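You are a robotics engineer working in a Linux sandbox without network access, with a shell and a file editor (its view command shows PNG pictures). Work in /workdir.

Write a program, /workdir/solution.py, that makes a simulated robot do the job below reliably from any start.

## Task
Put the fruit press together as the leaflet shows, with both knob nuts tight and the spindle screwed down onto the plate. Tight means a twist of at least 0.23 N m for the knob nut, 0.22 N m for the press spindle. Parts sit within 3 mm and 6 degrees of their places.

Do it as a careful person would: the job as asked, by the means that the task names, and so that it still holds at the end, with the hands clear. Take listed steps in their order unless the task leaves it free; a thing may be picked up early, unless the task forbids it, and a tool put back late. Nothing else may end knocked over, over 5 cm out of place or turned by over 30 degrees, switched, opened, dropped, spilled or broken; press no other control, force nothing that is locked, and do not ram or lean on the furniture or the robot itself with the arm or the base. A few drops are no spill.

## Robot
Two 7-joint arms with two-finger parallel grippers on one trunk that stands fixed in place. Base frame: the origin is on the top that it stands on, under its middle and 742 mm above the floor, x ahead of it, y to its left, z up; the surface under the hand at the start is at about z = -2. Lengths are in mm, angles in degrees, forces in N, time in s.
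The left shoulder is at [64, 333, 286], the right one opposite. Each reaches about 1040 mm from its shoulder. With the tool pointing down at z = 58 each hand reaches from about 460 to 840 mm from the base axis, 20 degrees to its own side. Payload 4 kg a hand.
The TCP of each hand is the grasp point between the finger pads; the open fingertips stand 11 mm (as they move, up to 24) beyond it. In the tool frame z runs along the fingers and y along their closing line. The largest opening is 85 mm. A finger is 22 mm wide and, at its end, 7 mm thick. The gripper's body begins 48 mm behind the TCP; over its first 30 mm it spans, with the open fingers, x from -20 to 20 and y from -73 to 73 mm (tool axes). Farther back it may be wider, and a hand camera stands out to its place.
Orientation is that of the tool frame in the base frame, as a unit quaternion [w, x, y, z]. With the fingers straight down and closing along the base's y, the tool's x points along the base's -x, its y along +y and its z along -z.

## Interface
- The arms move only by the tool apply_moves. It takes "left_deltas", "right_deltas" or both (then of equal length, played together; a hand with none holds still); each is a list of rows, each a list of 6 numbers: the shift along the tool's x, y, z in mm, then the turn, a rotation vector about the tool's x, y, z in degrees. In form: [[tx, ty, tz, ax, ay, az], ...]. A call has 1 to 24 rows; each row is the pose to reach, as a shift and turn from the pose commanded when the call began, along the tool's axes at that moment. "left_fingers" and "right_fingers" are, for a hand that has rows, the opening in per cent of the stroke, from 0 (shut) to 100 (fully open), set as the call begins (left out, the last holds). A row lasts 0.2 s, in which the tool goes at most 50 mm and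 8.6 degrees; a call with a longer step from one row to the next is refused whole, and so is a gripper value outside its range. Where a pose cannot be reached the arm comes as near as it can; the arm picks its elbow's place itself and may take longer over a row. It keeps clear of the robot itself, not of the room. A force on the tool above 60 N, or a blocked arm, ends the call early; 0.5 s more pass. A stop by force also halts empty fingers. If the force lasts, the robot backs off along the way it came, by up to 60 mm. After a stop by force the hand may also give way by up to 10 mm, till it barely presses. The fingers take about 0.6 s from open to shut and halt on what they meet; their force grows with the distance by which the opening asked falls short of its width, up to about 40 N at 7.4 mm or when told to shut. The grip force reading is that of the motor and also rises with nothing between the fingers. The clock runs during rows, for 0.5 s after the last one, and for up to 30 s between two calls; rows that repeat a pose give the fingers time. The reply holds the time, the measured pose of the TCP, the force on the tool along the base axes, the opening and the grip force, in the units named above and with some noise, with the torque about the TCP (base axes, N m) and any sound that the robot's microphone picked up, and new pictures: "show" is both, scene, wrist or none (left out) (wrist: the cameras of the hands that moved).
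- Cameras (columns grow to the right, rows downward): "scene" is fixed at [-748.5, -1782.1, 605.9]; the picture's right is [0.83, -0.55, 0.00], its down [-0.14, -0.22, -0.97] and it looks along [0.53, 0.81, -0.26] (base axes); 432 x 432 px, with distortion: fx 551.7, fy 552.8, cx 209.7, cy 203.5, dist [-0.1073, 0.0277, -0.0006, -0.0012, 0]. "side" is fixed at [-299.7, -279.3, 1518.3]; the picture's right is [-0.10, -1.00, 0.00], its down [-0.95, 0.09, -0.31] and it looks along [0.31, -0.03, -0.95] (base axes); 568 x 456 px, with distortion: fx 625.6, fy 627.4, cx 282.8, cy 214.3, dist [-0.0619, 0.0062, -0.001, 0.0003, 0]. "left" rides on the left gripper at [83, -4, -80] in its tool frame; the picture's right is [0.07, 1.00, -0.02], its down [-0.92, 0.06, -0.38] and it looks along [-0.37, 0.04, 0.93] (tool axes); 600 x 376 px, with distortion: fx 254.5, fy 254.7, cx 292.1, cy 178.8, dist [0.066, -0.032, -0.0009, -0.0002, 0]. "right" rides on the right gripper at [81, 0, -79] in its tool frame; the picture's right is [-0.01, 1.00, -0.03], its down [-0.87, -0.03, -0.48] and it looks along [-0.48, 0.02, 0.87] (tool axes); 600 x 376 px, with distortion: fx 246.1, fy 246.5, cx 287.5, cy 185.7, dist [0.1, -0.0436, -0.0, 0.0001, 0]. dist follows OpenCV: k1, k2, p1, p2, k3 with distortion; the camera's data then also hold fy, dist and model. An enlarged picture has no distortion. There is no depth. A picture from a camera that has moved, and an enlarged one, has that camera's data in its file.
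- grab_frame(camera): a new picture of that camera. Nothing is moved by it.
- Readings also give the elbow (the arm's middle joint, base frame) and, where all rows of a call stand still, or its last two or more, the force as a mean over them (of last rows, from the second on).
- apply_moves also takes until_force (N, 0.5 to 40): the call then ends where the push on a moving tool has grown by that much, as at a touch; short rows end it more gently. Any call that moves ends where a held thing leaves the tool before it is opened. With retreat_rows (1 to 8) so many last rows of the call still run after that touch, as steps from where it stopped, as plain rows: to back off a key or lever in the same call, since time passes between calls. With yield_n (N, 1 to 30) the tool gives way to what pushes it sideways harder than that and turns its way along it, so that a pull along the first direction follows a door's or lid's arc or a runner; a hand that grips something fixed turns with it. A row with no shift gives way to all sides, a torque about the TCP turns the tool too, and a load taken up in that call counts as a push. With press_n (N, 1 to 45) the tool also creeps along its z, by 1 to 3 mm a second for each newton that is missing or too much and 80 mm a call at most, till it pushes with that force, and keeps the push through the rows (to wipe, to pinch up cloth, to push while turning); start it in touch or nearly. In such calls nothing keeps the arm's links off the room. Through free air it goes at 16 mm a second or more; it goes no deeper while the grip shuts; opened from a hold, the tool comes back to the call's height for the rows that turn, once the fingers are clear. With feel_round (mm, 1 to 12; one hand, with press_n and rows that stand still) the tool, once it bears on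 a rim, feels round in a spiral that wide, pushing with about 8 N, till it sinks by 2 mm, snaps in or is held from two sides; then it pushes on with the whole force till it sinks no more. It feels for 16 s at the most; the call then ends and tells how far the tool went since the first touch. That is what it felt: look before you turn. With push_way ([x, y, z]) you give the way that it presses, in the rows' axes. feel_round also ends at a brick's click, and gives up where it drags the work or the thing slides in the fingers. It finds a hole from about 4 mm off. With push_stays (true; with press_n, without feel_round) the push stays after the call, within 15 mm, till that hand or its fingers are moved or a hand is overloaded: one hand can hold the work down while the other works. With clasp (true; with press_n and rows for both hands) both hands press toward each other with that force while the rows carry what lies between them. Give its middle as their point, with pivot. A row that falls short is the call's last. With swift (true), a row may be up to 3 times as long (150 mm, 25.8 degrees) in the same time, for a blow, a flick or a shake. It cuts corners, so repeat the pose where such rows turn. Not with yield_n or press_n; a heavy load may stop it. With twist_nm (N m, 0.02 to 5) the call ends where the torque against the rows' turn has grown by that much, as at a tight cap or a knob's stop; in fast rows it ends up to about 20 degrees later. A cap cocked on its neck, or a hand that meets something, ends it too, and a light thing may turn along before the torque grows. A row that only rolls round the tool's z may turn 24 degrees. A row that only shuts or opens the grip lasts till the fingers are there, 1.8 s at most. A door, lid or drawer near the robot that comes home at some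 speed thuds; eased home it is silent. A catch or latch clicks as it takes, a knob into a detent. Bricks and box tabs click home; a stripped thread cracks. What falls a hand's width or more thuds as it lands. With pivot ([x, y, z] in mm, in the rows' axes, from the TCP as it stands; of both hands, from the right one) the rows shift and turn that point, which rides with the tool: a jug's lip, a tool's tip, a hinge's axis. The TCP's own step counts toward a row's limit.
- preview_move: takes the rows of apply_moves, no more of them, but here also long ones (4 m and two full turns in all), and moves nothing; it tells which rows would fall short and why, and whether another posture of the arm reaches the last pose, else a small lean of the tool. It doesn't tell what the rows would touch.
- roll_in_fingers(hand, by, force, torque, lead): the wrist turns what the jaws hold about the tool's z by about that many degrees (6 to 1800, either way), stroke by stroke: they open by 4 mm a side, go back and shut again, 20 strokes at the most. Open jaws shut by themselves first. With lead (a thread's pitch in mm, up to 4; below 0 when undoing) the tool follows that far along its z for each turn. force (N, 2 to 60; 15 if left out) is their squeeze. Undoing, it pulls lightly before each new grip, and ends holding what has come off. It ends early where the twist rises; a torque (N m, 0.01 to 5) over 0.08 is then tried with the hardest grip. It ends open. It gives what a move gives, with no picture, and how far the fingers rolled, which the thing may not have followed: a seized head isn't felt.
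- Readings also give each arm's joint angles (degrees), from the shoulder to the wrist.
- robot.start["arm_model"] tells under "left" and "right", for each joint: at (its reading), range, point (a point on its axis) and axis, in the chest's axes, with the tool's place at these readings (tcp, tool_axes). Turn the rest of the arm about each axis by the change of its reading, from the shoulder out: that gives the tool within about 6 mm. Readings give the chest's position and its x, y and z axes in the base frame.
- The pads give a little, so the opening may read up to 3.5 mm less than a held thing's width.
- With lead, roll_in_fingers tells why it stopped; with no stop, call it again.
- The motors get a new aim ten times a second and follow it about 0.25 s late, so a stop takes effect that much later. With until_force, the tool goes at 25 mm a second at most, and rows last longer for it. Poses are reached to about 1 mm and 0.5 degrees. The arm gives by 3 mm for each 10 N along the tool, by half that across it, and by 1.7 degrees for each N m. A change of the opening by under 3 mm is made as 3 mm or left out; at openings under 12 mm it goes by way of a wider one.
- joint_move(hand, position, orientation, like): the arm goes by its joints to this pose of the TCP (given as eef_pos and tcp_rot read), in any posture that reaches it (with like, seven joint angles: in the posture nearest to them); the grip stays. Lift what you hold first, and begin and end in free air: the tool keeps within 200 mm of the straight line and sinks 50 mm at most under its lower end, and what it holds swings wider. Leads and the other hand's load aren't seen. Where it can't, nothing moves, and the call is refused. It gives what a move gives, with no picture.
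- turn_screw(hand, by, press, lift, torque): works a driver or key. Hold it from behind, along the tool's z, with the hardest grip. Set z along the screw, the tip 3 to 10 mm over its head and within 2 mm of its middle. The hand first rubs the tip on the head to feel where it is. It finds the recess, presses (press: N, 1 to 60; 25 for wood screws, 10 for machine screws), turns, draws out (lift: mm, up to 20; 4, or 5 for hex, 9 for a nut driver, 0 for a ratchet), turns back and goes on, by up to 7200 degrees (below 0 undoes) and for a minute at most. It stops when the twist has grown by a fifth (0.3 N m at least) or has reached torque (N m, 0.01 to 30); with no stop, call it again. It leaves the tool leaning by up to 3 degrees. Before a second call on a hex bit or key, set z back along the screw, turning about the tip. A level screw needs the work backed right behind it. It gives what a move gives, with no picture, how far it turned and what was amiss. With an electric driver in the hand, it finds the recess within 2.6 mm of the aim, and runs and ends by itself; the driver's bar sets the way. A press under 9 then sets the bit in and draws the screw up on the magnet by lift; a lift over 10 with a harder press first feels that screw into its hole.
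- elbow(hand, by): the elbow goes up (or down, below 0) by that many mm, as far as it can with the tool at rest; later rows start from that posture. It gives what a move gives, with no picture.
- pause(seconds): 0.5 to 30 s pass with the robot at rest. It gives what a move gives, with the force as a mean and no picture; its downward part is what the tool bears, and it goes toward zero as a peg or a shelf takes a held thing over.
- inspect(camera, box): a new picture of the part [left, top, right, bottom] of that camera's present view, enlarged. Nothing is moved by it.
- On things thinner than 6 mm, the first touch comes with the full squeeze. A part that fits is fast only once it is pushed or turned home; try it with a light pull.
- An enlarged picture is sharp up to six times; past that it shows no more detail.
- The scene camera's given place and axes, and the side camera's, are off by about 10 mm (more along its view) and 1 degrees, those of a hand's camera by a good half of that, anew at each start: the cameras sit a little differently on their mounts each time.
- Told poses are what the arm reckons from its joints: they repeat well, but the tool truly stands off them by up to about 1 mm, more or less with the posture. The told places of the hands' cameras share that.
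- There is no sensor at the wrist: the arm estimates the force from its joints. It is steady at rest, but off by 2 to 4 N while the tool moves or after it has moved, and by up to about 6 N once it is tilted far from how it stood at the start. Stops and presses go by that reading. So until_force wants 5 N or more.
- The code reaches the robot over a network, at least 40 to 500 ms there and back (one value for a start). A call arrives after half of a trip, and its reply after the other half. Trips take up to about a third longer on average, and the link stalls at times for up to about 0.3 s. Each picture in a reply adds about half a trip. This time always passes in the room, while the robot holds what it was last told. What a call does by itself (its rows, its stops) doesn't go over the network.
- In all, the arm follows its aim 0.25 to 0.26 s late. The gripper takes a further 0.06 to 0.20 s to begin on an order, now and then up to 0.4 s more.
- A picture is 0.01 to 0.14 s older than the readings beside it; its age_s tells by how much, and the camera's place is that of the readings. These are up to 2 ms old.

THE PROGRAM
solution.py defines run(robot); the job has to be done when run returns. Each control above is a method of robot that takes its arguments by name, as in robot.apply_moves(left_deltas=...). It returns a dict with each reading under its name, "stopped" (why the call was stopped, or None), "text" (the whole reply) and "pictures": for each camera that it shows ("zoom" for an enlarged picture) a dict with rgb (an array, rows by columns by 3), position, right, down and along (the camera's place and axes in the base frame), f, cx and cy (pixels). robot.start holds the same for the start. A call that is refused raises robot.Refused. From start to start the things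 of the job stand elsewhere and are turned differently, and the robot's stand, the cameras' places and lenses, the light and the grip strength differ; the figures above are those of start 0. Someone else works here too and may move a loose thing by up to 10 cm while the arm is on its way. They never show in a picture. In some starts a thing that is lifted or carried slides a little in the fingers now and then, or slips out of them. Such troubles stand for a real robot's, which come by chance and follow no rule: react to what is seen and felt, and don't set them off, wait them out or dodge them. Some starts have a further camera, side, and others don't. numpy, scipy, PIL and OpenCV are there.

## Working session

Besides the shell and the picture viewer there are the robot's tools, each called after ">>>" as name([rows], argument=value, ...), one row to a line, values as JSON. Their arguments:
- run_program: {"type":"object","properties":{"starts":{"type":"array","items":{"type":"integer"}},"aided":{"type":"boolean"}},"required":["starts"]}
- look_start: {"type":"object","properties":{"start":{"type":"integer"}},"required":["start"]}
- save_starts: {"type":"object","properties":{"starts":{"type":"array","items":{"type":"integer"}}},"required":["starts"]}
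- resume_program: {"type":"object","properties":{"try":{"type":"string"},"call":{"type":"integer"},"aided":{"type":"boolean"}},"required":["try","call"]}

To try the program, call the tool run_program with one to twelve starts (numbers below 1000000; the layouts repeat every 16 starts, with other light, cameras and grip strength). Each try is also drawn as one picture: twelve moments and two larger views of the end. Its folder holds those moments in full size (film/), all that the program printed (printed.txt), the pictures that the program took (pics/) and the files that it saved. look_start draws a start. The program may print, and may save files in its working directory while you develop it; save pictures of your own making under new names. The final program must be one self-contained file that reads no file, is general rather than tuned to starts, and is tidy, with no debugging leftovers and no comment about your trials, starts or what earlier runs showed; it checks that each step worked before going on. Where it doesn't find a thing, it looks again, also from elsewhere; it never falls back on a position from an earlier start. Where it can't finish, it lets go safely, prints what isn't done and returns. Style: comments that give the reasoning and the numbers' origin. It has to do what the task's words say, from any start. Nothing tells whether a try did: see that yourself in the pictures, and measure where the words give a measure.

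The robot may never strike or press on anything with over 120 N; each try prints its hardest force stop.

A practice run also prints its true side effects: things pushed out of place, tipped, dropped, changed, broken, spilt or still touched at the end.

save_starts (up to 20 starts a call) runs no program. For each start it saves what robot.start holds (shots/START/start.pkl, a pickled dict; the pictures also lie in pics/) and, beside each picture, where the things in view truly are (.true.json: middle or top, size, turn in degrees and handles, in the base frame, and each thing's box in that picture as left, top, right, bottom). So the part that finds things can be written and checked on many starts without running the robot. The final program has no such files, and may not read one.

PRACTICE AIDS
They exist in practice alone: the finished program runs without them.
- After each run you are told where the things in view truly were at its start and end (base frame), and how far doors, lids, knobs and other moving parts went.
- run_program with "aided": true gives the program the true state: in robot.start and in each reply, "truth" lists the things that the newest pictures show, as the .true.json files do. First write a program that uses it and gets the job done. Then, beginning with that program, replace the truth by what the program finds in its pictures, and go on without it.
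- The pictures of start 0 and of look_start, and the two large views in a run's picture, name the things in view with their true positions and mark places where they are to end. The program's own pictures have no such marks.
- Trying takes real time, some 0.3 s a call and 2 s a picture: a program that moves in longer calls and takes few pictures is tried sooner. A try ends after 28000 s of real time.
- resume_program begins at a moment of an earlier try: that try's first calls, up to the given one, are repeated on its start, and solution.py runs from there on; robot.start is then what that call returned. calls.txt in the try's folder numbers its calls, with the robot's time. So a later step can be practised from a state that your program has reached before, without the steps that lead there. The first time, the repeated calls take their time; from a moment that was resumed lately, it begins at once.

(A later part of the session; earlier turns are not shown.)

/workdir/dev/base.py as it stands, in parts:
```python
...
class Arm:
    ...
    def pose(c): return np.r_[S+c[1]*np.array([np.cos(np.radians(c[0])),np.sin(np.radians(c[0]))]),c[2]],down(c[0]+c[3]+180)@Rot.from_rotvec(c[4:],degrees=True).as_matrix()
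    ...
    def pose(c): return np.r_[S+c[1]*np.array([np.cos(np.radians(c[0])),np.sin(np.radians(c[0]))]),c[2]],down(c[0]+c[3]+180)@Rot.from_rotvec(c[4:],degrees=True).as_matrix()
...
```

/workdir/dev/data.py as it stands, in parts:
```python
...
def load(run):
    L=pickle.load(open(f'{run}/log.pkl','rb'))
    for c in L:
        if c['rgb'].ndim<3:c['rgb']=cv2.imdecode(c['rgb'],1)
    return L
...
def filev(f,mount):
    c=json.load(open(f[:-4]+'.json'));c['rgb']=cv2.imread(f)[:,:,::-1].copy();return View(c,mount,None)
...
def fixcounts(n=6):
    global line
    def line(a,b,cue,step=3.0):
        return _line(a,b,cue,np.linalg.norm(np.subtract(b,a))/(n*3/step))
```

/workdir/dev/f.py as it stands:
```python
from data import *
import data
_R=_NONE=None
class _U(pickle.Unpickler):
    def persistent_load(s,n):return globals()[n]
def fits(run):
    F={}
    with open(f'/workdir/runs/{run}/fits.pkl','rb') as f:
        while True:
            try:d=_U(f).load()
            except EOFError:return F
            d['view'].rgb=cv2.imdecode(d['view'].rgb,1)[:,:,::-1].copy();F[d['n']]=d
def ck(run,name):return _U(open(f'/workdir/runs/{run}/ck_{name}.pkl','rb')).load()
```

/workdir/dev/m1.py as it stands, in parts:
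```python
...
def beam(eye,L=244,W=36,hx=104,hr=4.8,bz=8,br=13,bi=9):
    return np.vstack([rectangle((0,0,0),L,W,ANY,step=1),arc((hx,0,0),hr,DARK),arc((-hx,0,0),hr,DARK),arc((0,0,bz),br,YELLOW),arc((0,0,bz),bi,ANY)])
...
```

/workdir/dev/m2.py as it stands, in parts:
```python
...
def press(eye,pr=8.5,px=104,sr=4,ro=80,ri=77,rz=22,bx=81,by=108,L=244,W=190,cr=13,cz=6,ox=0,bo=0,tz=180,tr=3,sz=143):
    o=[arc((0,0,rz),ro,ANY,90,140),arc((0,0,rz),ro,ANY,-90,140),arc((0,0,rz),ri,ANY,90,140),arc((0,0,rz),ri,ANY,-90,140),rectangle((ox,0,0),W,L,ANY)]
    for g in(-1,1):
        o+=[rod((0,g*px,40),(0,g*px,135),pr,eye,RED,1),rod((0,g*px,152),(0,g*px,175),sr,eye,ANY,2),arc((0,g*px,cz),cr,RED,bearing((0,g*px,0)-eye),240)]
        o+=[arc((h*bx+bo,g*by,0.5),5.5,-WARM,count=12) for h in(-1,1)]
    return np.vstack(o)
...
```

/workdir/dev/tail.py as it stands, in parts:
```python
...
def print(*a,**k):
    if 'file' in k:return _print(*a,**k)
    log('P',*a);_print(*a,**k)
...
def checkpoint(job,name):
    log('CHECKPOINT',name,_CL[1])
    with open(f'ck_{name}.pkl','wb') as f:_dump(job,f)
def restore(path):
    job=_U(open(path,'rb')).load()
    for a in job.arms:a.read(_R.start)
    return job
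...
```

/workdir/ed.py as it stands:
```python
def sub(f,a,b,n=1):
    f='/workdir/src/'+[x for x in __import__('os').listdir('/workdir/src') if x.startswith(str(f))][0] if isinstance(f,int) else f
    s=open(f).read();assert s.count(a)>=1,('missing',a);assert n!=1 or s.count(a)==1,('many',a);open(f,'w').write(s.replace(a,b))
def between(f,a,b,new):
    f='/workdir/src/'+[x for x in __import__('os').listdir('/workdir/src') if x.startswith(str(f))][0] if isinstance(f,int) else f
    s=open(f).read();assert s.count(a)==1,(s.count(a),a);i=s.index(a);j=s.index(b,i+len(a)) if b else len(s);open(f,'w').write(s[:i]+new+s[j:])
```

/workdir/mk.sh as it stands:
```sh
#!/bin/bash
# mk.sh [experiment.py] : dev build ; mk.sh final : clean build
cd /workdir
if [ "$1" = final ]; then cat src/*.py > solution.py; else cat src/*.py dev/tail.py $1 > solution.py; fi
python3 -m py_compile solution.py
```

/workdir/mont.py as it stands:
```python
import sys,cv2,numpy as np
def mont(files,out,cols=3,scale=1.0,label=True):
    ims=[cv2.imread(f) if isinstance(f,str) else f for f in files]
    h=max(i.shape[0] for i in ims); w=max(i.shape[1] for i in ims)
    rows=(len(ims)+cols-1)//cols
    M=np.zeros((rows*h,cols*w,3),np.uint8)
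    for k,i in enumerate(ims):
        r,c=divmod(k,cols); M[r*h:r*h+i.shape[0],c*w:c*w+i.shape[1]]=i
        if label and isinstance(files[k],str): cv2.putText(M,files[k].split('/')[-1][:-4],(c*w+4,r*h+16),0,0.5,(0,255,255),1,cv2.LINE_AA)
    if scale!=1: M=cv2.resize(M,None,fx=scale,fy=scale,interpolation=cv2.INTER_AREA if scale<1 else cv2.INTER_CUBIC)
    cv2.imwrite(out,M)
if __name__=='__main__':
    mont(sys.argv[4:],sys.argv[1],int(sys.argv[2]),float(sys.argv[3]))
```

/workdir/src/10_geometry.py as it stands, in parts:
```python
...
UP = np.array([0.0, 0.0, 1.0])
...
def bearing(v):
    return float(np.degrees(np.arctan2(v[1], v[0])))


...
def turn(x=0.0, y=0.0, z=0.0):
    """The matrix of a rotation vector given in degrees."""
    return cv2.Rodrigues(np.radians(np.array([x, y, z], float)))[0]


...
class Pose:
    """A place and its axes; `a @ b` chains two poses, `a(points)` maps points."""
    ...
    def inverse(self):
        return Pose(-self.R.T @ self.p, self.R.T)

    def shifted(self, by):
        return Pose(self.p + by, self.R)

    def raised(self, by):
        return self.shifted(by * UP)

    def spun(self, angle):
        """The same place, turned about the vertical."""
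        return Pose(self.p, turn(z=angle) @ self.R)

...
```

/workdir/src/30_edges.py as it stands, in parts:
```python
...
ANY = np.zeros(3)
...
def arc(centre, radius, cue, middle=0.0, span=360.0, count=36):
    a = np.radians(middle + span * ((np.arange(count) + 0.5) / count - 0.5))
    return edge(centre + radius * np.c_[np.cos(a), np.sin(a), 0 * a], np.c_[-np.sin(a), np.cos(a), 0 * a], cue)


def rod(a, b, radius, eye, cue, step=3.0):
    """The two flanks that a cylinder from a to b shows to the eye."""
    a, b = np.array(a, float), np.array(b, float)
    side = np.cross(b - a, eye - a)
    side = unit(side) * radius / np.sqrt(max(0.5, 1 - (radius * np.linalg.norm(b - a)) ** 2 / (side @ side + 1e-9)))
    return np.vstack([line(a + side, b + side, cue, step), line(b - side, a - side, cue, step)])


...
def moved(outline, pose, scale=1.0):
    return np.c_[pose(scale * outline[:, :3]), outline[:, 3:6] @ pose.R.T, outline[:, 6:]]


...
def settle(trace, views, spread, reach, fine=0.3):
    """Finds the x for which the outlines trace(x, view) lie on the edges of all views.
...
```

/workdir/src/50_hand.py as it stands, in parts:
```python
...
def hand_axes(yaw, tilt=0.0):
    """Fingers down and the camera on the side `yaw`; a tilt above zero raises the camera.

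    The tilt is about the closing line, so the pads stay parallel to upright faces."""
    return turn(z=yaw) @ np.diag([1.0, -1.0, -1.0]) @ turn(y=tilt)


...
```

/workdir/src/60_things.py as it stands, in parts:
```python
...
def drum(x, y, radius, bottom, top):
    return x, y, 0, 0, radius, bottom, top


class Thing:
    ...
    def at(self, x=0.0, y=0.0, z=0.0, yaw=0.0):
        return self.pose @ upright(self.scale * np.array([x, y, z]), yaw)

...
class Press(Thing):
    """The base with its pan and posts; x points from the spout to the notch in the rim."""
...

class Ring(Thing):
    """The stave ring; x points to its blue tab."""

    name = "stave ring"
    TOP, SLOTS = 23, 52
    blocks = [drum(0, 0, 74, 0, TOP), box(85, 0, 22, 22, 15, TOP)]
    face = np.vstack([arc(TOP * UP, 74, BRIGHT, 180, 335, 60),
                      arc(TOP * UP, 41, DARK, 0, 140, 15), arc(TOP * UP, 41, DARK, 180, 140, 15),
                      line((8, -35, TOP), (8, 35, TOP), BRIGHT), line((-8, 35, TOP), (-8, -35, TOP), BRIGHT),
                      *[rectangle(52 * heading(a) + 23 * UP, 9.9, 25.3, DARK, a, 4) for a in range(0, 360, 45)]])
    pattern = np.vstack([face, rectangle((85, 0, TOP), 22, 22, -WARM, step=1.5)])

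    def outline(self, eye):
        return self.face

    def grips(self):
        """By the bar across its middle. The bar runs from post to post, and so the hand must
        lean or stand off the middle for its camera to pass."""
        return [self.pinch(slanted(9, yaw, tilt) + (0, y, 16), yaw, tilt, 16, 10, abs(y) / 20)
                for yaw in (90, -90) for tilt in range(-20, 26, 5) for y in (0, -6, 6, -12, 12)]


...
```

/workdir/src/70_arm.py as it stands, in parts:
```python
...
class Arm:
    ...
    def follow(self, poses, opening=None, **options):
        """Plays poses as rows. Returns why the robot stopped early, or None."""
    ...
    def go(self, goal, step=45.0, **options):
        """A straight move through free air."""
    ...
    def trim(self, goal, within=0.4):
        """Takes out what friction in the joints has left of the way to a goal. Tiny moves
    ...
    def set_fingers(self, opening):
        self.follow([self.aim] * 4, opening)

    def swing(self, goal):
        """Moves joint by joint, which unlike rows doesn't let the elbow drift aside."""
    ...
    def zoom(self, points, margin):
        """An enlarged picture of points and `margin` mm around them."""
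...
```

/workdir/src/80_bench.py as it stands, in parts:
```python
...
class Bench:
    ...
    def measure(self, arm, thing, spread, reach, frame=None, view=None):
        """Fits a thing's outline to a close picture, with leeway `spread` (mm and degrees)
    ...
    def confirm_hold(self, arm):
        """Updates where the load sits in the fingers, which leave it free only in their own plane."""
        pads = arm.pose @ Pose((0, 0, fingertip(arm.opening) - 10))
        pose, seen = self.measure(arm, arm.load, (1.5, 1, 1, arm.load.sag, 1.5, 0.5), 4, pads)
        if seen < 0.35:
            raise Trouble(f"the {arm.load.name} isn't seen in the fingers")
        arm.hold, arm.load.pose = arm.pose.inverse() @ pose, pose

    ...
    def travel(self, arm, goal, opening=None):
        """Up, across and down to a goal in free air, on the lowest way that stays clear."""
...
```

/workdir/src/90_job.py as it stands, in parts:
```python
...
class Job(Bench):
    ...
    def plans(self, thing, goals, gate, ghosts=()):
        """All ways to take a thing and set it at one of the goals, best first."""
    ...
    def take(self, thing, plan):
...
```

View /workdir/v/a.png

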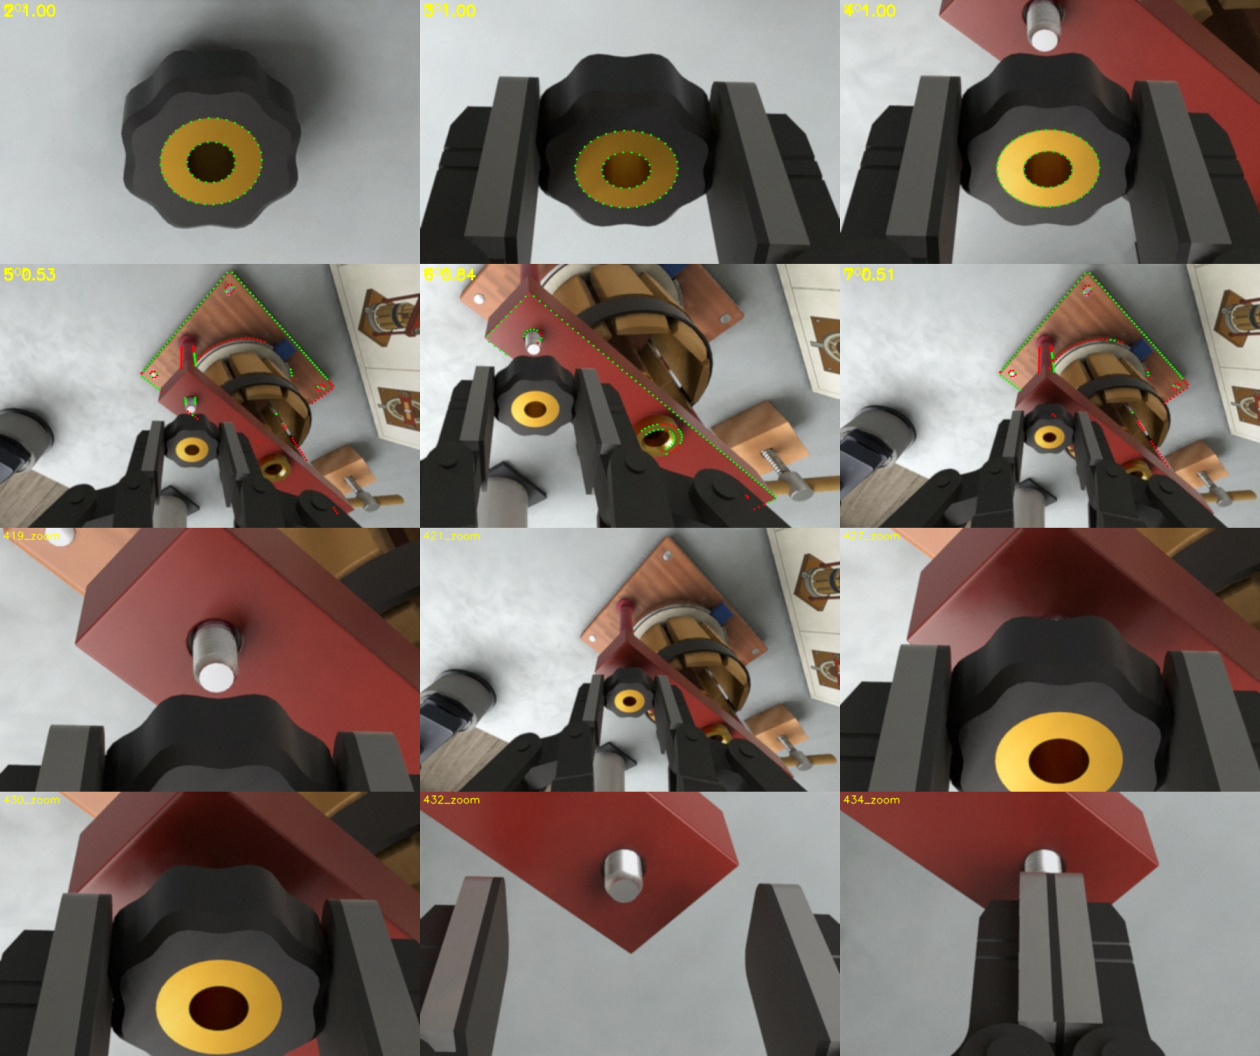

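```bash
cd /workdir/dev && cat > t1.py <<'E'
from f import *
job=ck('018_start8','above');arm=job.arms[0]
V=[filev(f'../runs/018_start8/pics/{n}_zoom.png',arm.mount) for n in (419,432)]
fixcounts(6)
def shape(eye,rt=2.9,r=3.9,h=11,rh=4.65):
    return np.vstack([arc(0*UP,rt,ANY,count=24),rod(-(h-2)*UP,-2*UP,r,eye,ANY,1.5),arc(-h*UP,rh,ANY,bearing(eye),200,16)])
p0=job.press.at(0,103.4,201);print(p0.p,job.beam.at(0,103.4,35).p)
p,ims=measure(shape,p0,V,dict(rt=2.9,r=3.9,h=11,rh=4.65),(3,3,3,0,0,0),reach=3,show='../v/a.png',cols=2)
E
python3 t1.py
```

```text
[343.25 -63.36 178.91] [342.88 -64.04 179.28]
[342.69 -64.97 178.88] 7.9 0.0 {'rt': 3.05, 'r': 3.98, 'h': 10.15, 'rh': 4.06} [0.97 0.92]
```

View /workdir/v/a.png

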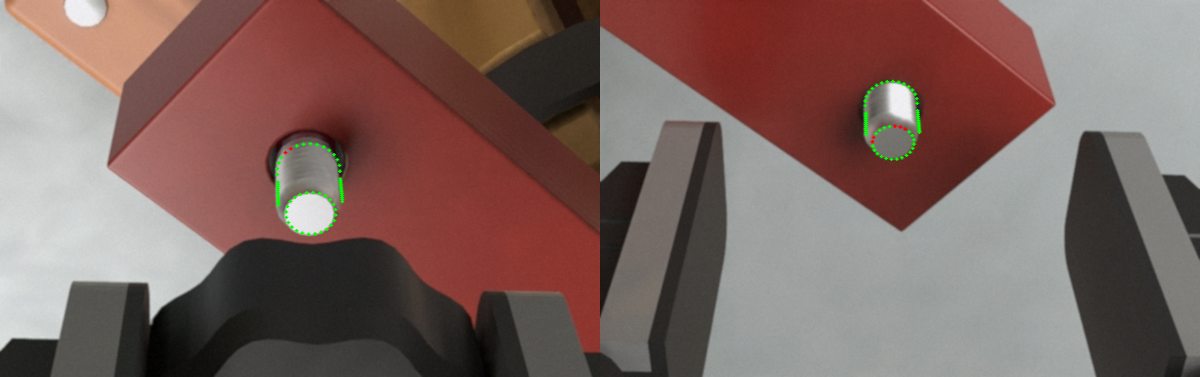

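```bash
cd /workdir && cat > e.py <<'E'
from ed import *
sub(60,'class Ring(Thing):','''class Stud(Thing):
    """The threaded end of a post; its frame lies in the middle of its top face."""

    name, symmetry = "post's stud", 0
    blocks = [drum(0, 0, 4, -10, 0)]

    def outline(self, eye):
        return np.vstack([arc(0 * UP, 3.0, ANY, count=24), rod(-9 * UP, -2 * UP, 4.0, eye, ANY, 1)])


class Ring(Thing):''')
E
python3 e.py; cat > dev/x.py <<'E'
def txt(r):return [l for l in r['text'].split('\n') if l and not l.startswith(('left','right_','chest'))]
def main(robot):
    job=restore('/workdir/runs/018_start8/ck_nut.pkl');arm=job.arms[0];nut=arm.load
    stud=Stud(job.beam.at(0,Press.POSTS[1],35),job.scale)
    az=bearing(stud.pose.p-arm.foot)
    def above(h,spin):
        R=hand_axes(az+spin);return Pose(stud.pose.p+h*UP-R@arm.hold.p,R)
    job.travel(arm,above(30,-10));job.confirm_hold(arm)
    V=[arm.zoom(stud.pose.p[None],14)]
    arm.swing(above(30,150));V.append(arm.zoom(stud.pose.p[None],14))
    x,sup=settle(lambda x,v:moved(stud.outline(stud.pose.inverse()(v.eye.p)/job.scale),stud.pose.shifted(x),job.scale),V,(2,2,2),5)
    stud.pose=stud.pose.shifted(x);print(stud.pose.p,[np.nanmean(s) for s in sup],arm.hold.p,arm.angles)
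    arm.go(above(4,150),6);arm.trim(above(4,150));checkpoint(job,'above')
    def rep(s):print(s,nut.pose.p-stud.pose.p,arm.force,arm.torque,arm.angles[[2,6]])
    rep('above')
    arm.follow([arm.aim]*10,press_n=8);rep('press')
    arm.zoom(stud.pose.p[None],25)
    for i in range(3):
        print(arm.follow([arm.aim@Pose(R=turn(z=a)) for a in (20,40,60,80,100,100)],press_n=8));rep('turn')
    arm.zoom(stud.pose.p[None],25)
    checkpoint(job,'turned');p=arm.pose
    print(arm.follow([arm.aim.raised(z) for z in (1,2,3,4,5,6,7,8,8,8)],until_force=18));rep('pull')
E
./mk.sh dev/x.py; sed -n '364,368p' runs/018_start8/calls.txt
```

```text
364 700.6 s apply_moves
365 702.8 s apply_moves
366 702.9 s inspect
367 704.5 s apply_moves
368 707.0 s joint_move
```

>>> resume_program(try="018_start8", call=366, aided=true)

```text
start 8: the program ran to its end; ended at 738 s after 16 calls; force stops 0; side effects: fp nut1 is still touched; picture: runs/019_start8/film.png
truly, at the start (base frame, mm): stave ring middle [322.0, 58.0, 3.0], turned -86.0 degrees; stave middle [230.0, -349.0, 51.0], turned 84.0 degrees; stave middle [225.0, -395.0, 51.0], turned 84.0 degrees; stave middle [221.0, -441.0, 51.0], turned 80.0 degrees; stave middle [216.0, -487.0, 51.0], turned 84.0 degrees; stave middle [288.0, -355.0, 51.0], turned -96.0 degrees; stave middle [283.0, -401.0, 51.0], turned -96.0 degrees; stave middle [278.0, -447.0, 51.0], turned -96.0 degrees; stave middle [274.0, -493.0, 51.0], turned -96.0 degrees; iron hoop middle [414.0, -638.0, 3.0], turned -47.0 degrees; pressing plate middle [336.0, 247.0, 40.0], turned -30.0 degrees; cross beam middle [108.0, 28.0, 7.0], turned -80.0 degrees; knob nut middle [214.0, 224.0, 1.0], turned -53.0 degrees; knob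 nut middle [301.0, 355.0, 1.0], turned -95.0 degrees; press spindle middle [409.0, -445.0, 42.0], turned 148.0 degrees; leaflet middle [613.0, -226.0, 126.0], turned -97.0 degrees
truly, at the end (base frame, mm): stave ring middle [367.0, -158.0, 27.0], turned -83.0 degrees; stave middle [306.0, -165.0, 76.0], turned 97.0 degrees; stave middle [362.0, -210.0, 76.0], turned -173.0 degrees; stave middle [351.0, -109.0, 76.0], turned 6.0 degrees; stave middle [325.0, -199.0, 76.0], turned 142.0 degrees; stave middle [407.0, -154.0, 76.0], turned -82.0 degrees; stave middle [396.0, -191.0, 76.0], turned -128.0 degrees; stave middle [387.0, -120.0, 76.0], turned -38.0 degrees; stave middle [316.0, -128.0, 76.0], turned 51.0 degrees; iron hoop middle [355.0, -161.0, 110.0], turned 47.0 degrees; pressing plate middle [358.0, -157.0, 85.0], turned -62.0 degrees; cross beam middle [356.0, -159.0, 162.0], turned -82.0 degrees; knob nut middle [342.0, -66.0, 183.0], turned 120.0 degrees; knob nut middle [301.0, 355.0, 1.0], turned -95.0 degrees; press spindle middle [409.0, -445.0, 42.0], turned 148.0 degrees; leaflet middle [613.0, -226.0, 126.0], turned -97.0 degrees
[342.58 -64.85 178.95] [np.float64(0.9210526315789473), np.float64(1.0)] [-0.07  0.01 27.04] [ 39.8  15.3  -4.  102.6   1.2  62.  148.6]
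above [-0.05 -0.22  4.51] [ 0.7  3.2 -1.1] [-0.61  0.17  0.2 ] [ -4.5 148.2]
press [ 0.14  0.03 -3.09] [-1.   0.1  8.5] [-0.32  0.23  0.19] [ -4.7 148.1]
None
turn [ 0.04 -0.13 -3.39] [-3.1  0.1  5.6] [-0.11 -0.24  0.17] [12.2 54.8]
None
turn [-0.1   0.   -3.89] [-3.1  2.7  6. ] [-0.49 -0.11  0.14] [ 30.4 -37.7]
None
turn [ 0.15  0.1  -4.19] [-2.5 -0.4  8.8] [-0.16 -0.09  0.22] [  52.5 -127.4]
None
pull [ 0.05  0.1  -4.19] [  1.6   2.5 -12. ] [-0.08 -0.15  0.22] [  52.5 -127.5]
```

```bash
cd /workdir && cat > dev/x.py <<'E'
def txt(r):return [l for l in r['text'].split('\n') if l and not l.startswith(('left','right_','chest'))]
def main(robot):
    job=restore('/workdir/runs/019_start8/ck_turned.pkl');arm=job.arms[0];nut=arm.load
    top=np.array([342.58,-64.85,178.95]);hold=arm.hold.p[2];arm.load=None
    def roll(by,step,**k):
        n=int(np.ceil(abs(by)/step));return arm.follow([arm.aim@Pose(R=turn(z=by*(i+1)/n)) for i in range(n)],**k)
    for i in range(9):
        arm.set_fingers(44);arm.aim=arm.pose
        nut.pose,s=job.measure(arm,nut,(.1,.1,3,0,0,0),4);depth=top[2]-nut.pose.p[2]
        roll(-315 if i else -300,23.5)
        goal=Pose(nut.pose.p+hold*UP,hand_axes(arm.pose.yaw));goal.p[:2]=top[:2]
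        arm.follow([goal]*4,0)
        st=roll(315,23.5 if depth<8 else 13.2,twist_nm=0.2)
        print(round(depth,2),arm.opening,arm.pose.p-top,arm.force,arm.torque[2],arm.angles[[2,6]],st)
        if st:break
    checkpoint(job,'snug')
    for i in range(14):
        st=roll(4,2);print(round(arm.pose.yaw,1),arm.torque[2],arm.opening,st or '',end=' | ')
        if i%3==0:arm.zoom(nut.pose.p[None]+12*UP,22)
E
./mk.sh dev/x.py; tail -3 runs/019_start8/calls.txt
```

```text
380 735.1 s apply_moves
381 735.3 s inspect
382 738.1 s apply_moves
```

>>> resume_program(try="019_start8", call=381, aided=true)

```text
start 8: the program ran to its end; ended at 811 s after 39 calls; force stops 0; side effects: fp nut1 is still touched; picture: runs/020_start8/film.png
truly, at the start (base frame, mm): stave ring middle [322.0, 58.0, 3.0], turned -86.0 degrees; stave middle [230.0, -349.0, 51.0], turned 84.0 degrees; stave middle [225.0, -395.0, 51.0], turned 84.0 degrees; stave middle [221.0, -441.0, 51.0], turned 80.0 degrees; stave middle [216.0, -487.0, 51.0], turned 84.0 degrees; stave middle [288.0, -355.0, 51.0], turned -96.0 degrees; stave middle [283.0, -401.0, 51.0], turned -96.0 degrees; stave middle [278.0, -447.0, 51.0], turned -96.0 degrees; stave middle [274.0, -493.0, 51.0], turned -96.0 degrees; iron hoop middle [414.0, -638.0, 3.0], turned -47.0 degrees; pressing plate middle [336.0, 247.0, 40.0], turned -30.0 degrees; cross beam middle [108.0, 28.0, 7.0], turned -80.0 degrees; knob nut middle [214.0, 224.0, 1.0], turned -53.0 degrees; knob nut middle [301.0, 355.0, 1.0], turned -95.0 degrees; press spindle middle [409.0, -445.0, 42.0], turned 148.0 degrees; leaflet middle [613.0, -226.0, 126.0], turned -97.0 degrees
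truly, at the end (base frame, mm): stave ring middle [367.0, -158.0, 27.0], turned -83.0 degrees; stave middle [306.0, -165.0, 76.0], turned 97.0 degrees; stave middle [362.0, -210.0, 76.0], turned -173.0 degrees; stave middle [351.0, -109.0, 76.0], turned 6.0 degrees; stave middle [325.0, -199.0, 76.0], turned 142.0 degrees; stave middle [407.0, -154.0, 76.0], turned -82.0 degrees; stave middle [396.0, -191.0, 76.0], turned -128.0 degrees; stave middle [387.0, -120.0, 76.0], turned -38.0 degrees; stave middle [316.0, -128.0, 76.0], turned 51.0 degrees; iron hoop middle [355.0, -161.0, 110.0], turned 47.0 degrees; pressing plate middle [358.0, -157.0, 85.0], turned -62.0 degrees; cross beam middle [356.0, -159.0, 162.0], turned -82.0 degrees; knob nut middle [342.0, -66.0, 179.0], turned 86.0 degrees; knob nut middle [301.0, 355.0, 1.0], turned -95.0 degrees; press spindle middle [409.0, -445.0, 42.0], turned 148.0 degrees; leaflet middle [613.0, -226.0, 126.0], turned -97.0 degrees
3.73 29.3 [ 0.32 -0.35 18.75] [ 2.  -4.  -3.2] 0.17 [  94.8 -111.6] None
5.56 29.3 [ 0.32 -0.45 20.25] [ 0.3 -4.3 -4.2] 0.11 [ 102.7 -104.4] None
6.99 29.3 [ 0.22 -0.65 21.85] [ 3.  -3.   0.1] 0.08 [ 103.9 -103. ] None
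7.42 28.8 [ 0.22  0.45 20.95] [-2.1  0.8  1.8] 0.04 [-4.9 30.3] stopped in row 6 (right hand): the torque grew by the amount asked; the commanded pose is now the measured one
70.4 0.06 28.8  | 66.3 0.14 28.8  | 62.4 0.19 28.8  | 58.2 0.16 28.8  | 54.3 0.11 28.8  | 50.3 0.1 28.8  | 46.5 0.24 28.8  | 42.2 0.11 28.8  | 38.1 0.1 28.8  | 34.4 0.28 28.8  | 30.2 0.2 28.8  | 26.5 0.13 28.8  | 22.4 0.19 28.8  | 18.3 0.04 28.8  |
```

```bash
cd /workdir && cut -c1-250 runs/020_start8/log.txt | head -32; python3 mont.py v/a.png 3 0.7 runs/020_start8/f00[1-4].jpg $(ls runs/020_start8/pics/*.png | tail -2)
```

```text
[1 738s]     apply r (4, [0.0, 0.0, 0.0, 0.0, 0.0, 0.0]) {'right_fingers': 51.8} -> [342.9, -65.2, 201.8] F [-0.7, 0.4, 1.5] Tz 0.21 op 44.0 0.0 q3 52.5 q7 -127.4  
[2 738s]   fit 1 knob nut  1.00 54 x [ 0.07 -0.01  0.46  0.    0.    0.  ] at [342.85 -65.04 175.22] yaw 173.1 lean 0.6
[3 743s]     apply r (13, [0.0, 0.0, 0.0, -0.0, 0.0, -300.0])  -> [342.9, -64.7, 199.3] F [-2.0, 2.1, 1.1] Tz 0.09 op 44.0 0.0 q3 -93.6 q7 94.3  
[4 744s]     apply r (4, [0.2, 0.4, -0.5, 0.0, 0.1, -0.0]) {'right_fingers': 0.0} -> [342.7, -65.1, 199.2] F [0.1, -1.3, 0.0] Tz 0.23 op 30.0 62.4 q3 -93.2 q7 94.3  
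[5 749s]     apply r (14, [0.0, 0.0, 0.0, 0.0, 0.0, 315.0]) {'twist_nm': 0.2} -> [342.9, -65.2, 197.7] F [2.0, -4.0, -3.2] Tz 0.17 op 29.3 62.6 q3 94.8 q7 -111.6  
[5 749s] P 3.73 29.3 [ 0.32 -0.35 18.75] [ 2.  -4.  -3.2] 0.17 [  94.8 -111.6] None
[6 751s]     apply r (4, [0.0, 0.0, 0.0, 0.0, 0.0, 0.0]) {'right_fingers': 51.8} -> [342.9, -65.2, 197.7] F [0.0, 2.1, -0.8] Tz 0.03 op 43.5 0.1 q3 94.7 q7 -111.9  
[7 751s]   fit 2 knob nut  1.00 54 x [-0.04  0.02 -1.83  0.    0.    0.  ] at [342.89 -65.04 173.39] yaw 173.1 lean 0.6
[8 757s]     apply r (14, [0.0, 0.0, 0.0, -0.0, -0.0, -315.0])  -> [342.3, -64.6, 199.2] F [-0.9, 2.3, 0.0] Tz 0.08 op 43.5 0.1 q3 -90.7 q7 96.6  
[9 758s]     apply r (4, [0.2, 0.4, -2.7, 0.0, 0.1, -0.9]) {'right_fingers': 0.0} -> [342.5, -65.3, 200.5] F [1.9, -0.8, -0.8] Tz 0.02 op 29.5 62.9 q3 -90.8 q7 97.4  
[10 766s]     apply r (14, [0.0, 0.0, 0.0, 0.0, 0.0, 315.0]) {'twist_nm': 0.2} -> [342.9, -65.3, 199.2] F [0.3, -4.3, -4.2] Tz 0.11 op 29.3 62.5 q3 102.7 q7 -104.4  
[10 766s] P 5.56 29.3 [ 0.32 -0.45 20.25] [ 0.3 -4.3 -4.2] 0.11 [ 102.7 -104.4] None
[11 768s]     apply r (4, [0.0, 0.0, 0.0, 0.0, 0.0, 0.0]) {'right_fingers': 51.8} -> [342.9, -65.3, 199.1] F [-1.3, 2.1, -0.4] Tz 0.19 op 44.0 0.0 q3 102.6 q7 -104.3  
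[12 768s]   fit 3 knob nut  1.00 54 x [-0.03  0.01 -1.43  0.    0.    0.  ] at [342.92 -65.04 171.96] yaw 173.1 lean 0.6
[13 773s]     apply r (14, [0.0, 0.0, 0.0, -0.0, -0.0, -315.0])  -> [342.2, -64.1, 202.9] F [-0.2, 1.9, 1.1] Tz 0.05 op 44.0 0.1 q3 -96.7 q7 93.0  
[14 775s]     apply r (4, [0.2, 0.5, 0.1, -0.2, 0.1, -0.3]) {'right_fingers': 0.0} -> [342.3, -65.4, 202.4] F [2.5, -0.7, 0.4] Tz 0.06 op 29.3 62.8 q3 -96.6 q7 93.2  
[15 782s]     apply r (14, [0.0, 0.0, 0.0, 0.0, 0.0, 315.0]) {'twist_nm': 0.2} -> [342.8, -65.5, 200.8] F [3.0, -3.0, 0.1] Tz 0.08 op 29.3 62.7 q3 103.9 q7 -103.0  
[15 782s] P 6.99 29.3 [ 0.22 -0.65 21.85] [ 3.  -3.   0.1] 0.08 [ 103.9 -103. ] None
[16 784s]     apply r (4, [0.0, 0.0, 0.0, 0.0, 0.0, 0.0]) {'right_fingers': 51.8} -> [342.8, -65.6, 200.7] F [0.1, 1.1, 0.9] Tz 0.04 op 44.0 0.2 q3 103.8 q7 -103.1  
[17 784s]   fit 4 knob nut  1.00 54 x [-0.03  0.01 -0.42  0.    0.    0.  ] at [342.95 -65.05 171.53] yaw 173.1 lean 0.6
[18 789s]     apply r (14, [0.0, 0.0, 0.0, 0.0, 0.0, -315.0])  -> [341.9, -64.2, 202.4] F [0.2, 2.2, 1.3] Tz 0.14 op 44.0 0.0 q3 -92.7 q7 96.7  
[19 791s]     apply r (4, [0.0, 0.8, 2.1, 0.0, 0.0, -0.1]) {'right_fingers': 0.0} -> [341.6, -65.3, 200.7] F [-0.6, -6.5, 1.6] Tz 0.01 op 28.8 62.9 q3 -92.2 q7 96.6  
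[20 794s]     apply r (14, [0.0, 0.0, 0.0, 0.0, 0.0, 315.0]) {'twist_nm': 0.2} -> [342.8, -64.4, 199.9] F [-2.1, 0.8, 1.8] Tz 0.04 op 28.8 62.7 q3 -4.9 q7 30.3 stopped in row 6 (right hand): the torque grew by the amount asked; the commanded pose is 
[20 794s] P 7.42 28.8 [ 0.22  0.45 20.95] [-2.1  0.8  1.8] 0.04 [-4.9 30.3] stopped in row 6 (right hand): the torque grew by the amount asked; the commanded pose is now the measured one
[20 794s] CHECKPOINT snug 20
[21 795s]     apply r (2, [0.0, 0.0, 0.0, -0.0, -0.0, 4.0])  -> [342.9, -64.4, 199.9] F [-0.6, 1.0, -0.9] Tz 0.06 op 28.8 62.6 q3 -4.1 q7 26.6  
[21 795s] P 70.4 0.06 28.8 
[23 797s]     apply r (2, [0.0, 0.0, 0.0, 0.0, 0.0, 4.0])  -> [342.9, -64.4, 199.9] F [-0.7, 1.3, 0.2] Tz 0.14 op 28.8 62.4 q3 -3.4 q7 22.9  
[23 797s] P 66.3 0.14 28.8 
[24 798s]     apply r (2, [0.0, 0.0, 0.0, 0.0, 0.0, 4.0])  -> [342.9, -64.4, 199.8] F [-1.1, 0.9, 1.9] Tz 0.19 op 28.8 62.7 q3 -2.6 q7 19.2  
[24 798s] P 62.4 0.19 28.8 
[25 799s]     apply r (2, [0.0, 0.0, 0.0, 0.0, -0.0, 4.0])  -> [343.0, -64.5, 199.8] F [-0.2, 2.1, -0.2] Tz 0.16 op 28.8 62.6 q3 -1.8 q7 15.2  
```

View /workdir/v/a.png

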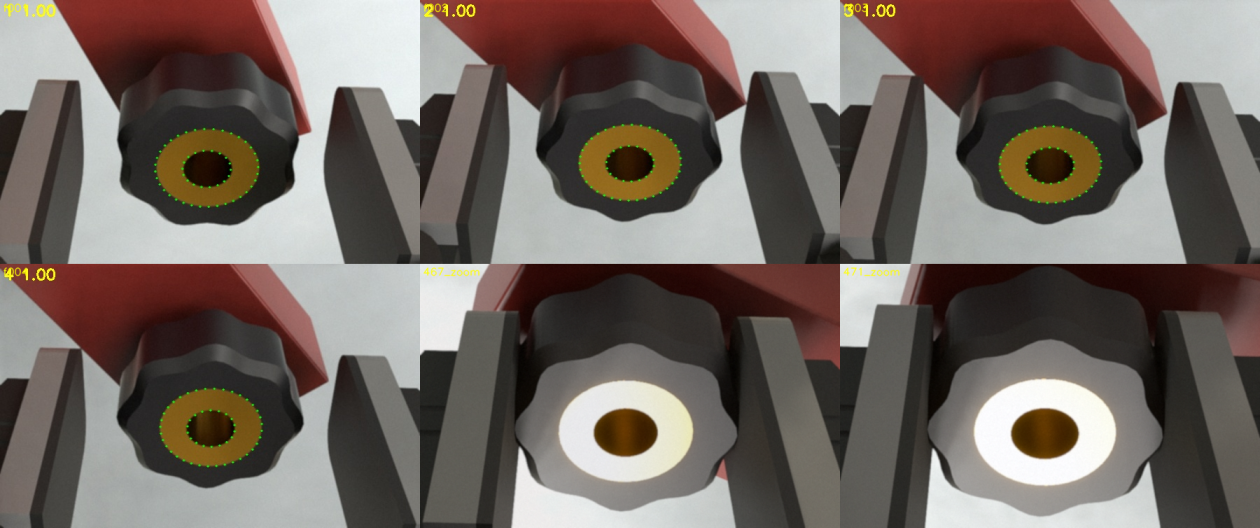

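```bash
cd /workdir && cat > dev/x.py <<'E'
def txt(r):return [l for l in r['text'].split('\n') if l and not l.startswith(('left','right_','chest'))]
def main(robot):
    job=restore('/workdir/runs/020_start8/ck_snug.pkl');arm=job.arms[0];nut=min(job.nuts,key=lambda n:-n.pose.p[2])
    top=np.array([342.58,-64.85,178.95]);hold=arm.hold.p[2];arm.load=None
    def roll(by,step,**k):
        n=int(np.ceil(abs(by)/step));return arm.follow([arm.aim@Pose(R=turn(z=by*(i+1)/n)) for i in range(n)],**k)
    for i in range(9):
        arm.set_fingers(44);arm.aim=arm.pose
        nut.pose,s=job.measure(arm,nut,(.1,.1,3,0,0,0),4);depth=top[2]-nut.pose.p[2]
        roll(-240 if i else -90,23.5)
        goal=Pose(nut.pose.p+hold*UP,hand_axes(arm.pose.yaw));goal.p[:2]=top[:2]
        arm.follow([goal]*4,0)
        st=roll(240,10.1,twist_nm=0.4)
        print(round(depth,2),arm.opening,arm.pose.p-top,arm.force,arm.torque[2],arm.angles[[2,6]],st)
        if st:break
    checkpoint(job,'snug')
    for i in range(24):
        st=roll(4,2);print(round(arm.pose.yaw,1),arm.torque[2],arm.opening,st or '',end=' | ')
        if i%4==0:arm.zoom(nut.pose.p[None]+12*UP,22);print([t['yaw'] for t in _TR if 'nut' in t['name']])
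E
./mk.sh dev/x.py; sed -n '400,402p' runs/020_start8/calls.txt
```

```text
400 790.6 s apply_moves
401 794.3 s apply_moves
402 795.4 s apply_moves
```

>>> resume_program(try="020_start8", call=401, aided=true)

```text
start 8: the program ran to its end; ended at 859 s after 45 calls; force stops 0; side effects: fp nut1 is still touched; picture: runs/021_start8/film.png
truly, at the start (base frame, mm): stave ring middle [322.0, 58.0, 3.0], turned -86.0 degrees; stave middle [230.0, -349.0, 51.0], turned 84.0 degrees; stave middle [225.0, -395.0, 51.0], turned 84.0 degrees; stave middle [221.0, -441.0, 51.0], turned 80.0 degrees; stave middle [216.0, -487.0, 51.0], turned 84.0 degrees; stave middle [288.0, -355.0, 51.0], turned -96.0 degrees; stave middle [283.0, -401.0, 51.0], turned -96.0 degrees; stave middle [278.0, -447.0, 51.0], turned -96.0 degrees; stave middle [274.0, -493.0, 51.0], turned -96.0 degrees; iron hoop middle [414.0, -638.0, 3.0], turned -47.0 degrees; pressing plate middle [336.0, 247.0, 40.0], turned -30.0 degrees; cross beam middle [108.0, 28.0, 7.0], turned -80.0 degrees; knob nut middle [214.0, 224.0, 1.0], turned -53.0 degrees; knob nut middle [301.0, 355.0, 1.0], turned -95.0 degrees; press spindle middle [409.0, -445.0, 42.0], turned 148.0 degrees; leaflet middle [613.0, -226.0, 126.0], turned -97.0 degrees
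truly, at the end (base frame, mm): stave ring middle [367.0, -158.0, 27.0], turned -83.0 degrees; stave middle [306.0, -165.0, 76.0], turned 97.0 degrees; stave middle [362.0, -210.0, 76.0], turned -173.0 degrees; stave middle [351.0, -109.0, 76.0], turned 6.0 degrees; stave middle [325.0, -199.0, 76.0], turned 142.0 degrees; stave middle [407.0, -154.0, 76.0], turned -82.0 degrees; stave middle [396.0, -191.0, 76.0], turned -128.0 degrees; stave middle [387.0, -120.0, 76.0], turned -38.0 degrees; stave middle [316.0, -128.0, 76.0], turned 51.0 degrees; iron hoop middle [355.0, -161.0, 110.0], turned 47.0 degrees; pressing plate middle [358.0, -157.0, 85.0], turned -62.0 degrees; cross beam middle [356.0, -159.0, 162.0], turned -82.0 degrees; knob nut middle [342.0, -66.0, 178.0], turned -53.0 degrees; knob nut middle [301.0, 355.0, 1.0], turned -95.0 degrees; press spindle middle [409.0, -445.0, 42.0], turned 148.0 degrees; leaflet middle [613.0, -226.0, 126.0], turned -97.0 degrees
7.74 28.8 [-0.28 -0.45 18.55] [ 1.7 -0.3  0.2] 0.22 [ -10.9 -123.9] None
7.98 30.8 [-0.38 -0.55 18.15] [-3.6 -1.6  0.7] 0.16 [ -28.9 -131.4] None
8.71 30.0 [ 0.12 -0.75 19.45] [-0.5  0.9 -0.1] -0.07 [-95.2  25.6] stopped in row 6 (right hand): the torque grew by the amount asked; the commanded pose is now the measured one
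123.1 0.96 30.0  | [-28.0, -95.0]
119.5 1.13 30.0  | 115.5 0.86 30.0  | 111.8 0.81 30.4  | 108.0 1.04 30.4  | [-40.0, -95.0]
103.4 1.0 30.8  | 98.8 0.93 31.2  | 95.2 0.94 31.2  | 90.9 0.78 31.2  | [-43.0, -95.0]
87.0 0.61 31.2  | 82.6 0.53 30.8  | 78.6 0.38 30.4  | 73.7 0.01 29.5  | [-43.0, -95.0]
70.7 0.33 29.3  | 67.7 1.07 29.3  | 64.0 1.15 29.5  | 59.8 1.25 29.5  | [-48.0, -95.0]
55.8 1.05 30.4  | 52.0 1.27 30.8  | 47.8 1.16 30.8  | 43.5 0.99 31.2  | [-52.0, -95.0]
39.2 0.88 31.2  | 35.2 0.62 31.2  | 30.9 0.47 31.2  |
```

```bash
cd /workdir && grep -c heard runs/021_start8/log.txt; grep CHECK runs/021_start8/log.txt; python3 - <<'E'
import pickle
s=pickle.load(open('/workdir/shots/8/start.pkl','rb'));print(s['arm_model']['left']['range'])
E
cat > dev/x.py <<'E'
def main(robot):
    job=restore('/workdir/runs/021_start8/ck_snug.pkl');arm=job.arms[0];sp=job.spindle
    def roll(by,step,**k):
        n=int(np.ceil(abs(by)/step));return arm.follow([arm.aim@Pose(R=turn(z=by*(i+1)/n)) for i in range(n)],**k)
    arm.set_fingers(50);arm.go(arm.pose.raised(60))
    goal=job.beam.at(z=32)
    plan=job.plans(sp,[goal.spun(a) for a in range(0,360,20)],10)[0]
    job.take(sp,plan);checkpoint(job,'spindle')
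    az=bearing(goal.p-arm.foot)
    def above(h,spin):
        R=hand_axes(az+spin);return Pose(goal.p+h*UP-R@arm.hold.p,R)
    job.travel(arm,above(30,0));job.confirm_hold(arm)
    V=[arm.zoom(goal.p[None],24)]
    arm.swing(above(30,160));V.append(arm.zoom(goal.p[None],24))
    o=np.vstack([arc(0*UP,14.1,ANY),arc(0*UP,9.6,ANY)])
    x,sup=settle(lambda x,v:moved(o,goal.shifted(x),job.scale),V,(2,2,2),5)
    goal=goal.shifted(x);print(x,goal.p,[np.nanmean(s) for s in sup],arm.hold.p,arm.angles)
    arm.go(above(4,160),6);arm.trim(above(4,160));checkpoint(job,'above')
    def rep(s):print(s,sp.pose.p-goal.p,arm.force,arm.torque,arm.angles[[2,6]])
    rep('above');arm.zoom(goal.p[None],25)
    arm.follow([arm.aim]*16,press_n=8);rep('press')
    arm.zoom(goal.p[None],25)
    for i in range(3):
        print(arm.follow([arm.aim@Pose(R=turn(z=a)) for a in (22,44,66,88,110,110)],press_n=8));rep('turn')
    arm.zoom(goal.p[None],25);job.confirm_hold(arm)
    checkpoint(job,'turned');p=arm.pose
    print(arm.follow([arm.aim.raised(z) for z in (1,2,3,4,5,6,7,8,8,8)],until_force=18));rep('pull')
    arm.set_fingers(40);arm.load=None;arm.aim=arm.pose
    arm.go(p.raised(30));job.measure(arm,sp,(1,1,2,1,1,2),4)
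    arm.follow([arm.aim@Pose((0,0,-i*.2),turn(z=-22.5*i)) for i in range(1,9)]);job.measure(arm,sp,(1,1,2,1,1,2),4)
E
./mk.sh dev/x.py
```

```text
0
[15 830s] CHECKPOINT snug 15
[[-175.0, 175.0], [-126.0, 126.0], [-175.0, 175.0], [2.0, 145.0], [-175.0, 175.0], [-117.0, 117.0], [-175.0, 175.0]]
```

>>> resume_program(try="021_start8", call=416, aided=true)

```text
start 8: the program ran to its end; ended at 837 s after 3 calls; force stops 0; side effects: the hand isn't clear of fp beam; picture: runs/022_start8/film.png
truly, at the start (base frame, mm): stave ring middle [322.0, 58.0, 3.0], turned -86.0 degrees; stave middle [230.0, -349.0, 51.0], turned 84.0 degrees; stave middle [225.0, -395.0, 51.0], turned 84.0 degrees; stave middle [221.0, -441.0, 51.0], turned 80.0 degrees; stave middle [216.0, -487.0, 51.0], turned 84.0 degrees; stave middle [288.0, -355.0, 51.0], turned -96.0 degrees; stave middle [283.0, -401.0, 51.0], turned -96.0 degrees; stave middle [278.0, -447.0, 51.0], turned -96.0 degrees; stave middle [274.0, -493.0, 51.0], turned -96.0 degrees; iron hoop middle [414.0, -638.0, 3.0], turned -47.0 degrees; pressing plate middle [336.0, 247.0, 40.0], turned -30.0 degrees; cross beam middle [108.0, 28.0, 7.0], turned -80.0 degrees; knob nut middle [214.0, 224.0, 1.0], turned -53.0 degrees; knob nut middle [301.0, 355.0, 1.0], turned -95.0 degrees; press spindle middle [409.0, -445.0, 42.0], turned 148.0 degrees; leaflet middle [613.0, -226.0, 126.0], turned -97.0 degrees
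truly, at the end (base frame, mm): stave ring middle [367.0, -158.0, 27.0], turned -83.0 degrees; stave middle [306.0, -165.0, 76.0], turned 97.0 degrees; stave middle [362.0, -210.0, 76.0], turned -173.0 degrees; stave middle [351.0, -109.0, 76.0], turned 6.0 degrees; stave middle [325.0, -199.0, 76.0], turned 142.0 degrees; stave middle [407.0, -154.0, 76.0], turned -82.0 degrees; stave middle [396.0, -191.0, 76.0], turned -128.0 degrees; stave middle [387.0, -120.0, 76.0], turned -38.0 degrees; stave middle [316.0, -128.0, 76.0], turned 51.0 degrees; iron hoop middle [355.0, -161.0, 110.0], turned 47.0 degrees; pressing plate middle [358.0, -157.0, 85.0], turned -62.0 degrees; cross beam middle [356.0, -159.0, 162.0], turned -82.0 degrees; knob nut middle [342.0, -66.0, 178.0], turned -25.0 degrees; knob nut middle [301.0, 355.0, 1.0], turned -95.0 degrees; press spindle middle [409.0, -445.0, 42.0], turned 148.0 degrees; spindle block middle [409.0, -445.0, 12.0], turned -89.0 degrees
                    ~~~~~^^^^^^^^^^^^^^^^^^^^^^^^
  File "solution.py", line 1128, in take
    self.travel(arm, (thing.pose @ grip.pose).raised(self.HOVER), STROKE)
    ~~~~~~~~~~~^^^^^^^^^^^^^^^^^^^^^^^^^^^^^^^^^^^^^^^^^^^^^^^^^^^^^^^^^^
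  File "solution.py", line 1089, in travel
    arm.swing(last)
    ~~~~~~~~~^^^^^^
  File "solution.py", line 842, in swing
    raise Trouble(f"the {self.name} arm was stopped ({reply['stopped']})")
<run_path>.Trouble: the right arm was stopped (stopped (right hand): the arm was blocked (hand on something outside); the commanded pose is now the measured one)
```

```bash
cd /workdir && cut -c1-330 runs/022_start8/log.txt | head -8; ls runs/022_start8/film
```

```text
[1 832s]     apply r (4, [0.0, 0.0, 0.0, 0.0, 0.0, 0.0]) {'right_fingers': 58.8} -> [342.6, -65.7, 198.6] F [-0.6, 1.5, 0.2] Tz 0.05 op 49.6 0.0 q3 -95.3 q7 25.7  
[2 833s]     apply r (3, [0.1, -0.5, -60.2, 0.1, 0.1, -0.0])  -> [342.3, -65.7, 258.7] F [-1.9, 2.4, -0.4] Tz 0.01 op 49.6 0.0 q3 -99.8 q7 29.2  
[2 833s] TAKE press spindle [ 410.   -444.     -2.37] right cost 2.6 grip [ 0.    0.   91.41] yaw 180 tilt 0
[3 837s]     joint r   -> [371.7, -278.7, 192.2] F [0.0, 1.6, 1.5] Tz 0.21 op 50.4 0.5 q3 -22.5 q7 -2.5 stopped (right hand): the arm was blocked (hand on something outside); the commanded pose is now the measured one ['stops so far: 1', 'stopped (right hand): the arm was blocked (hand on something outside); the commanded pose i
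[3 837s] Traceback (most recent call last):
  File "solution.py", line 1289, in run
    try:(globals().get('main') or _run)(_R)
        ~~~~~~~~~~~~~~~~~~~~~~~~~~~~~~~^^^^
00_791s.png
01_791s.png
02_791s.png
03_833s.png
04_833s.png
05_833s.png
06_833s.png
07_833s.png
08_833s.png
09_837s.png
10_837s.png
11_837s.png
```

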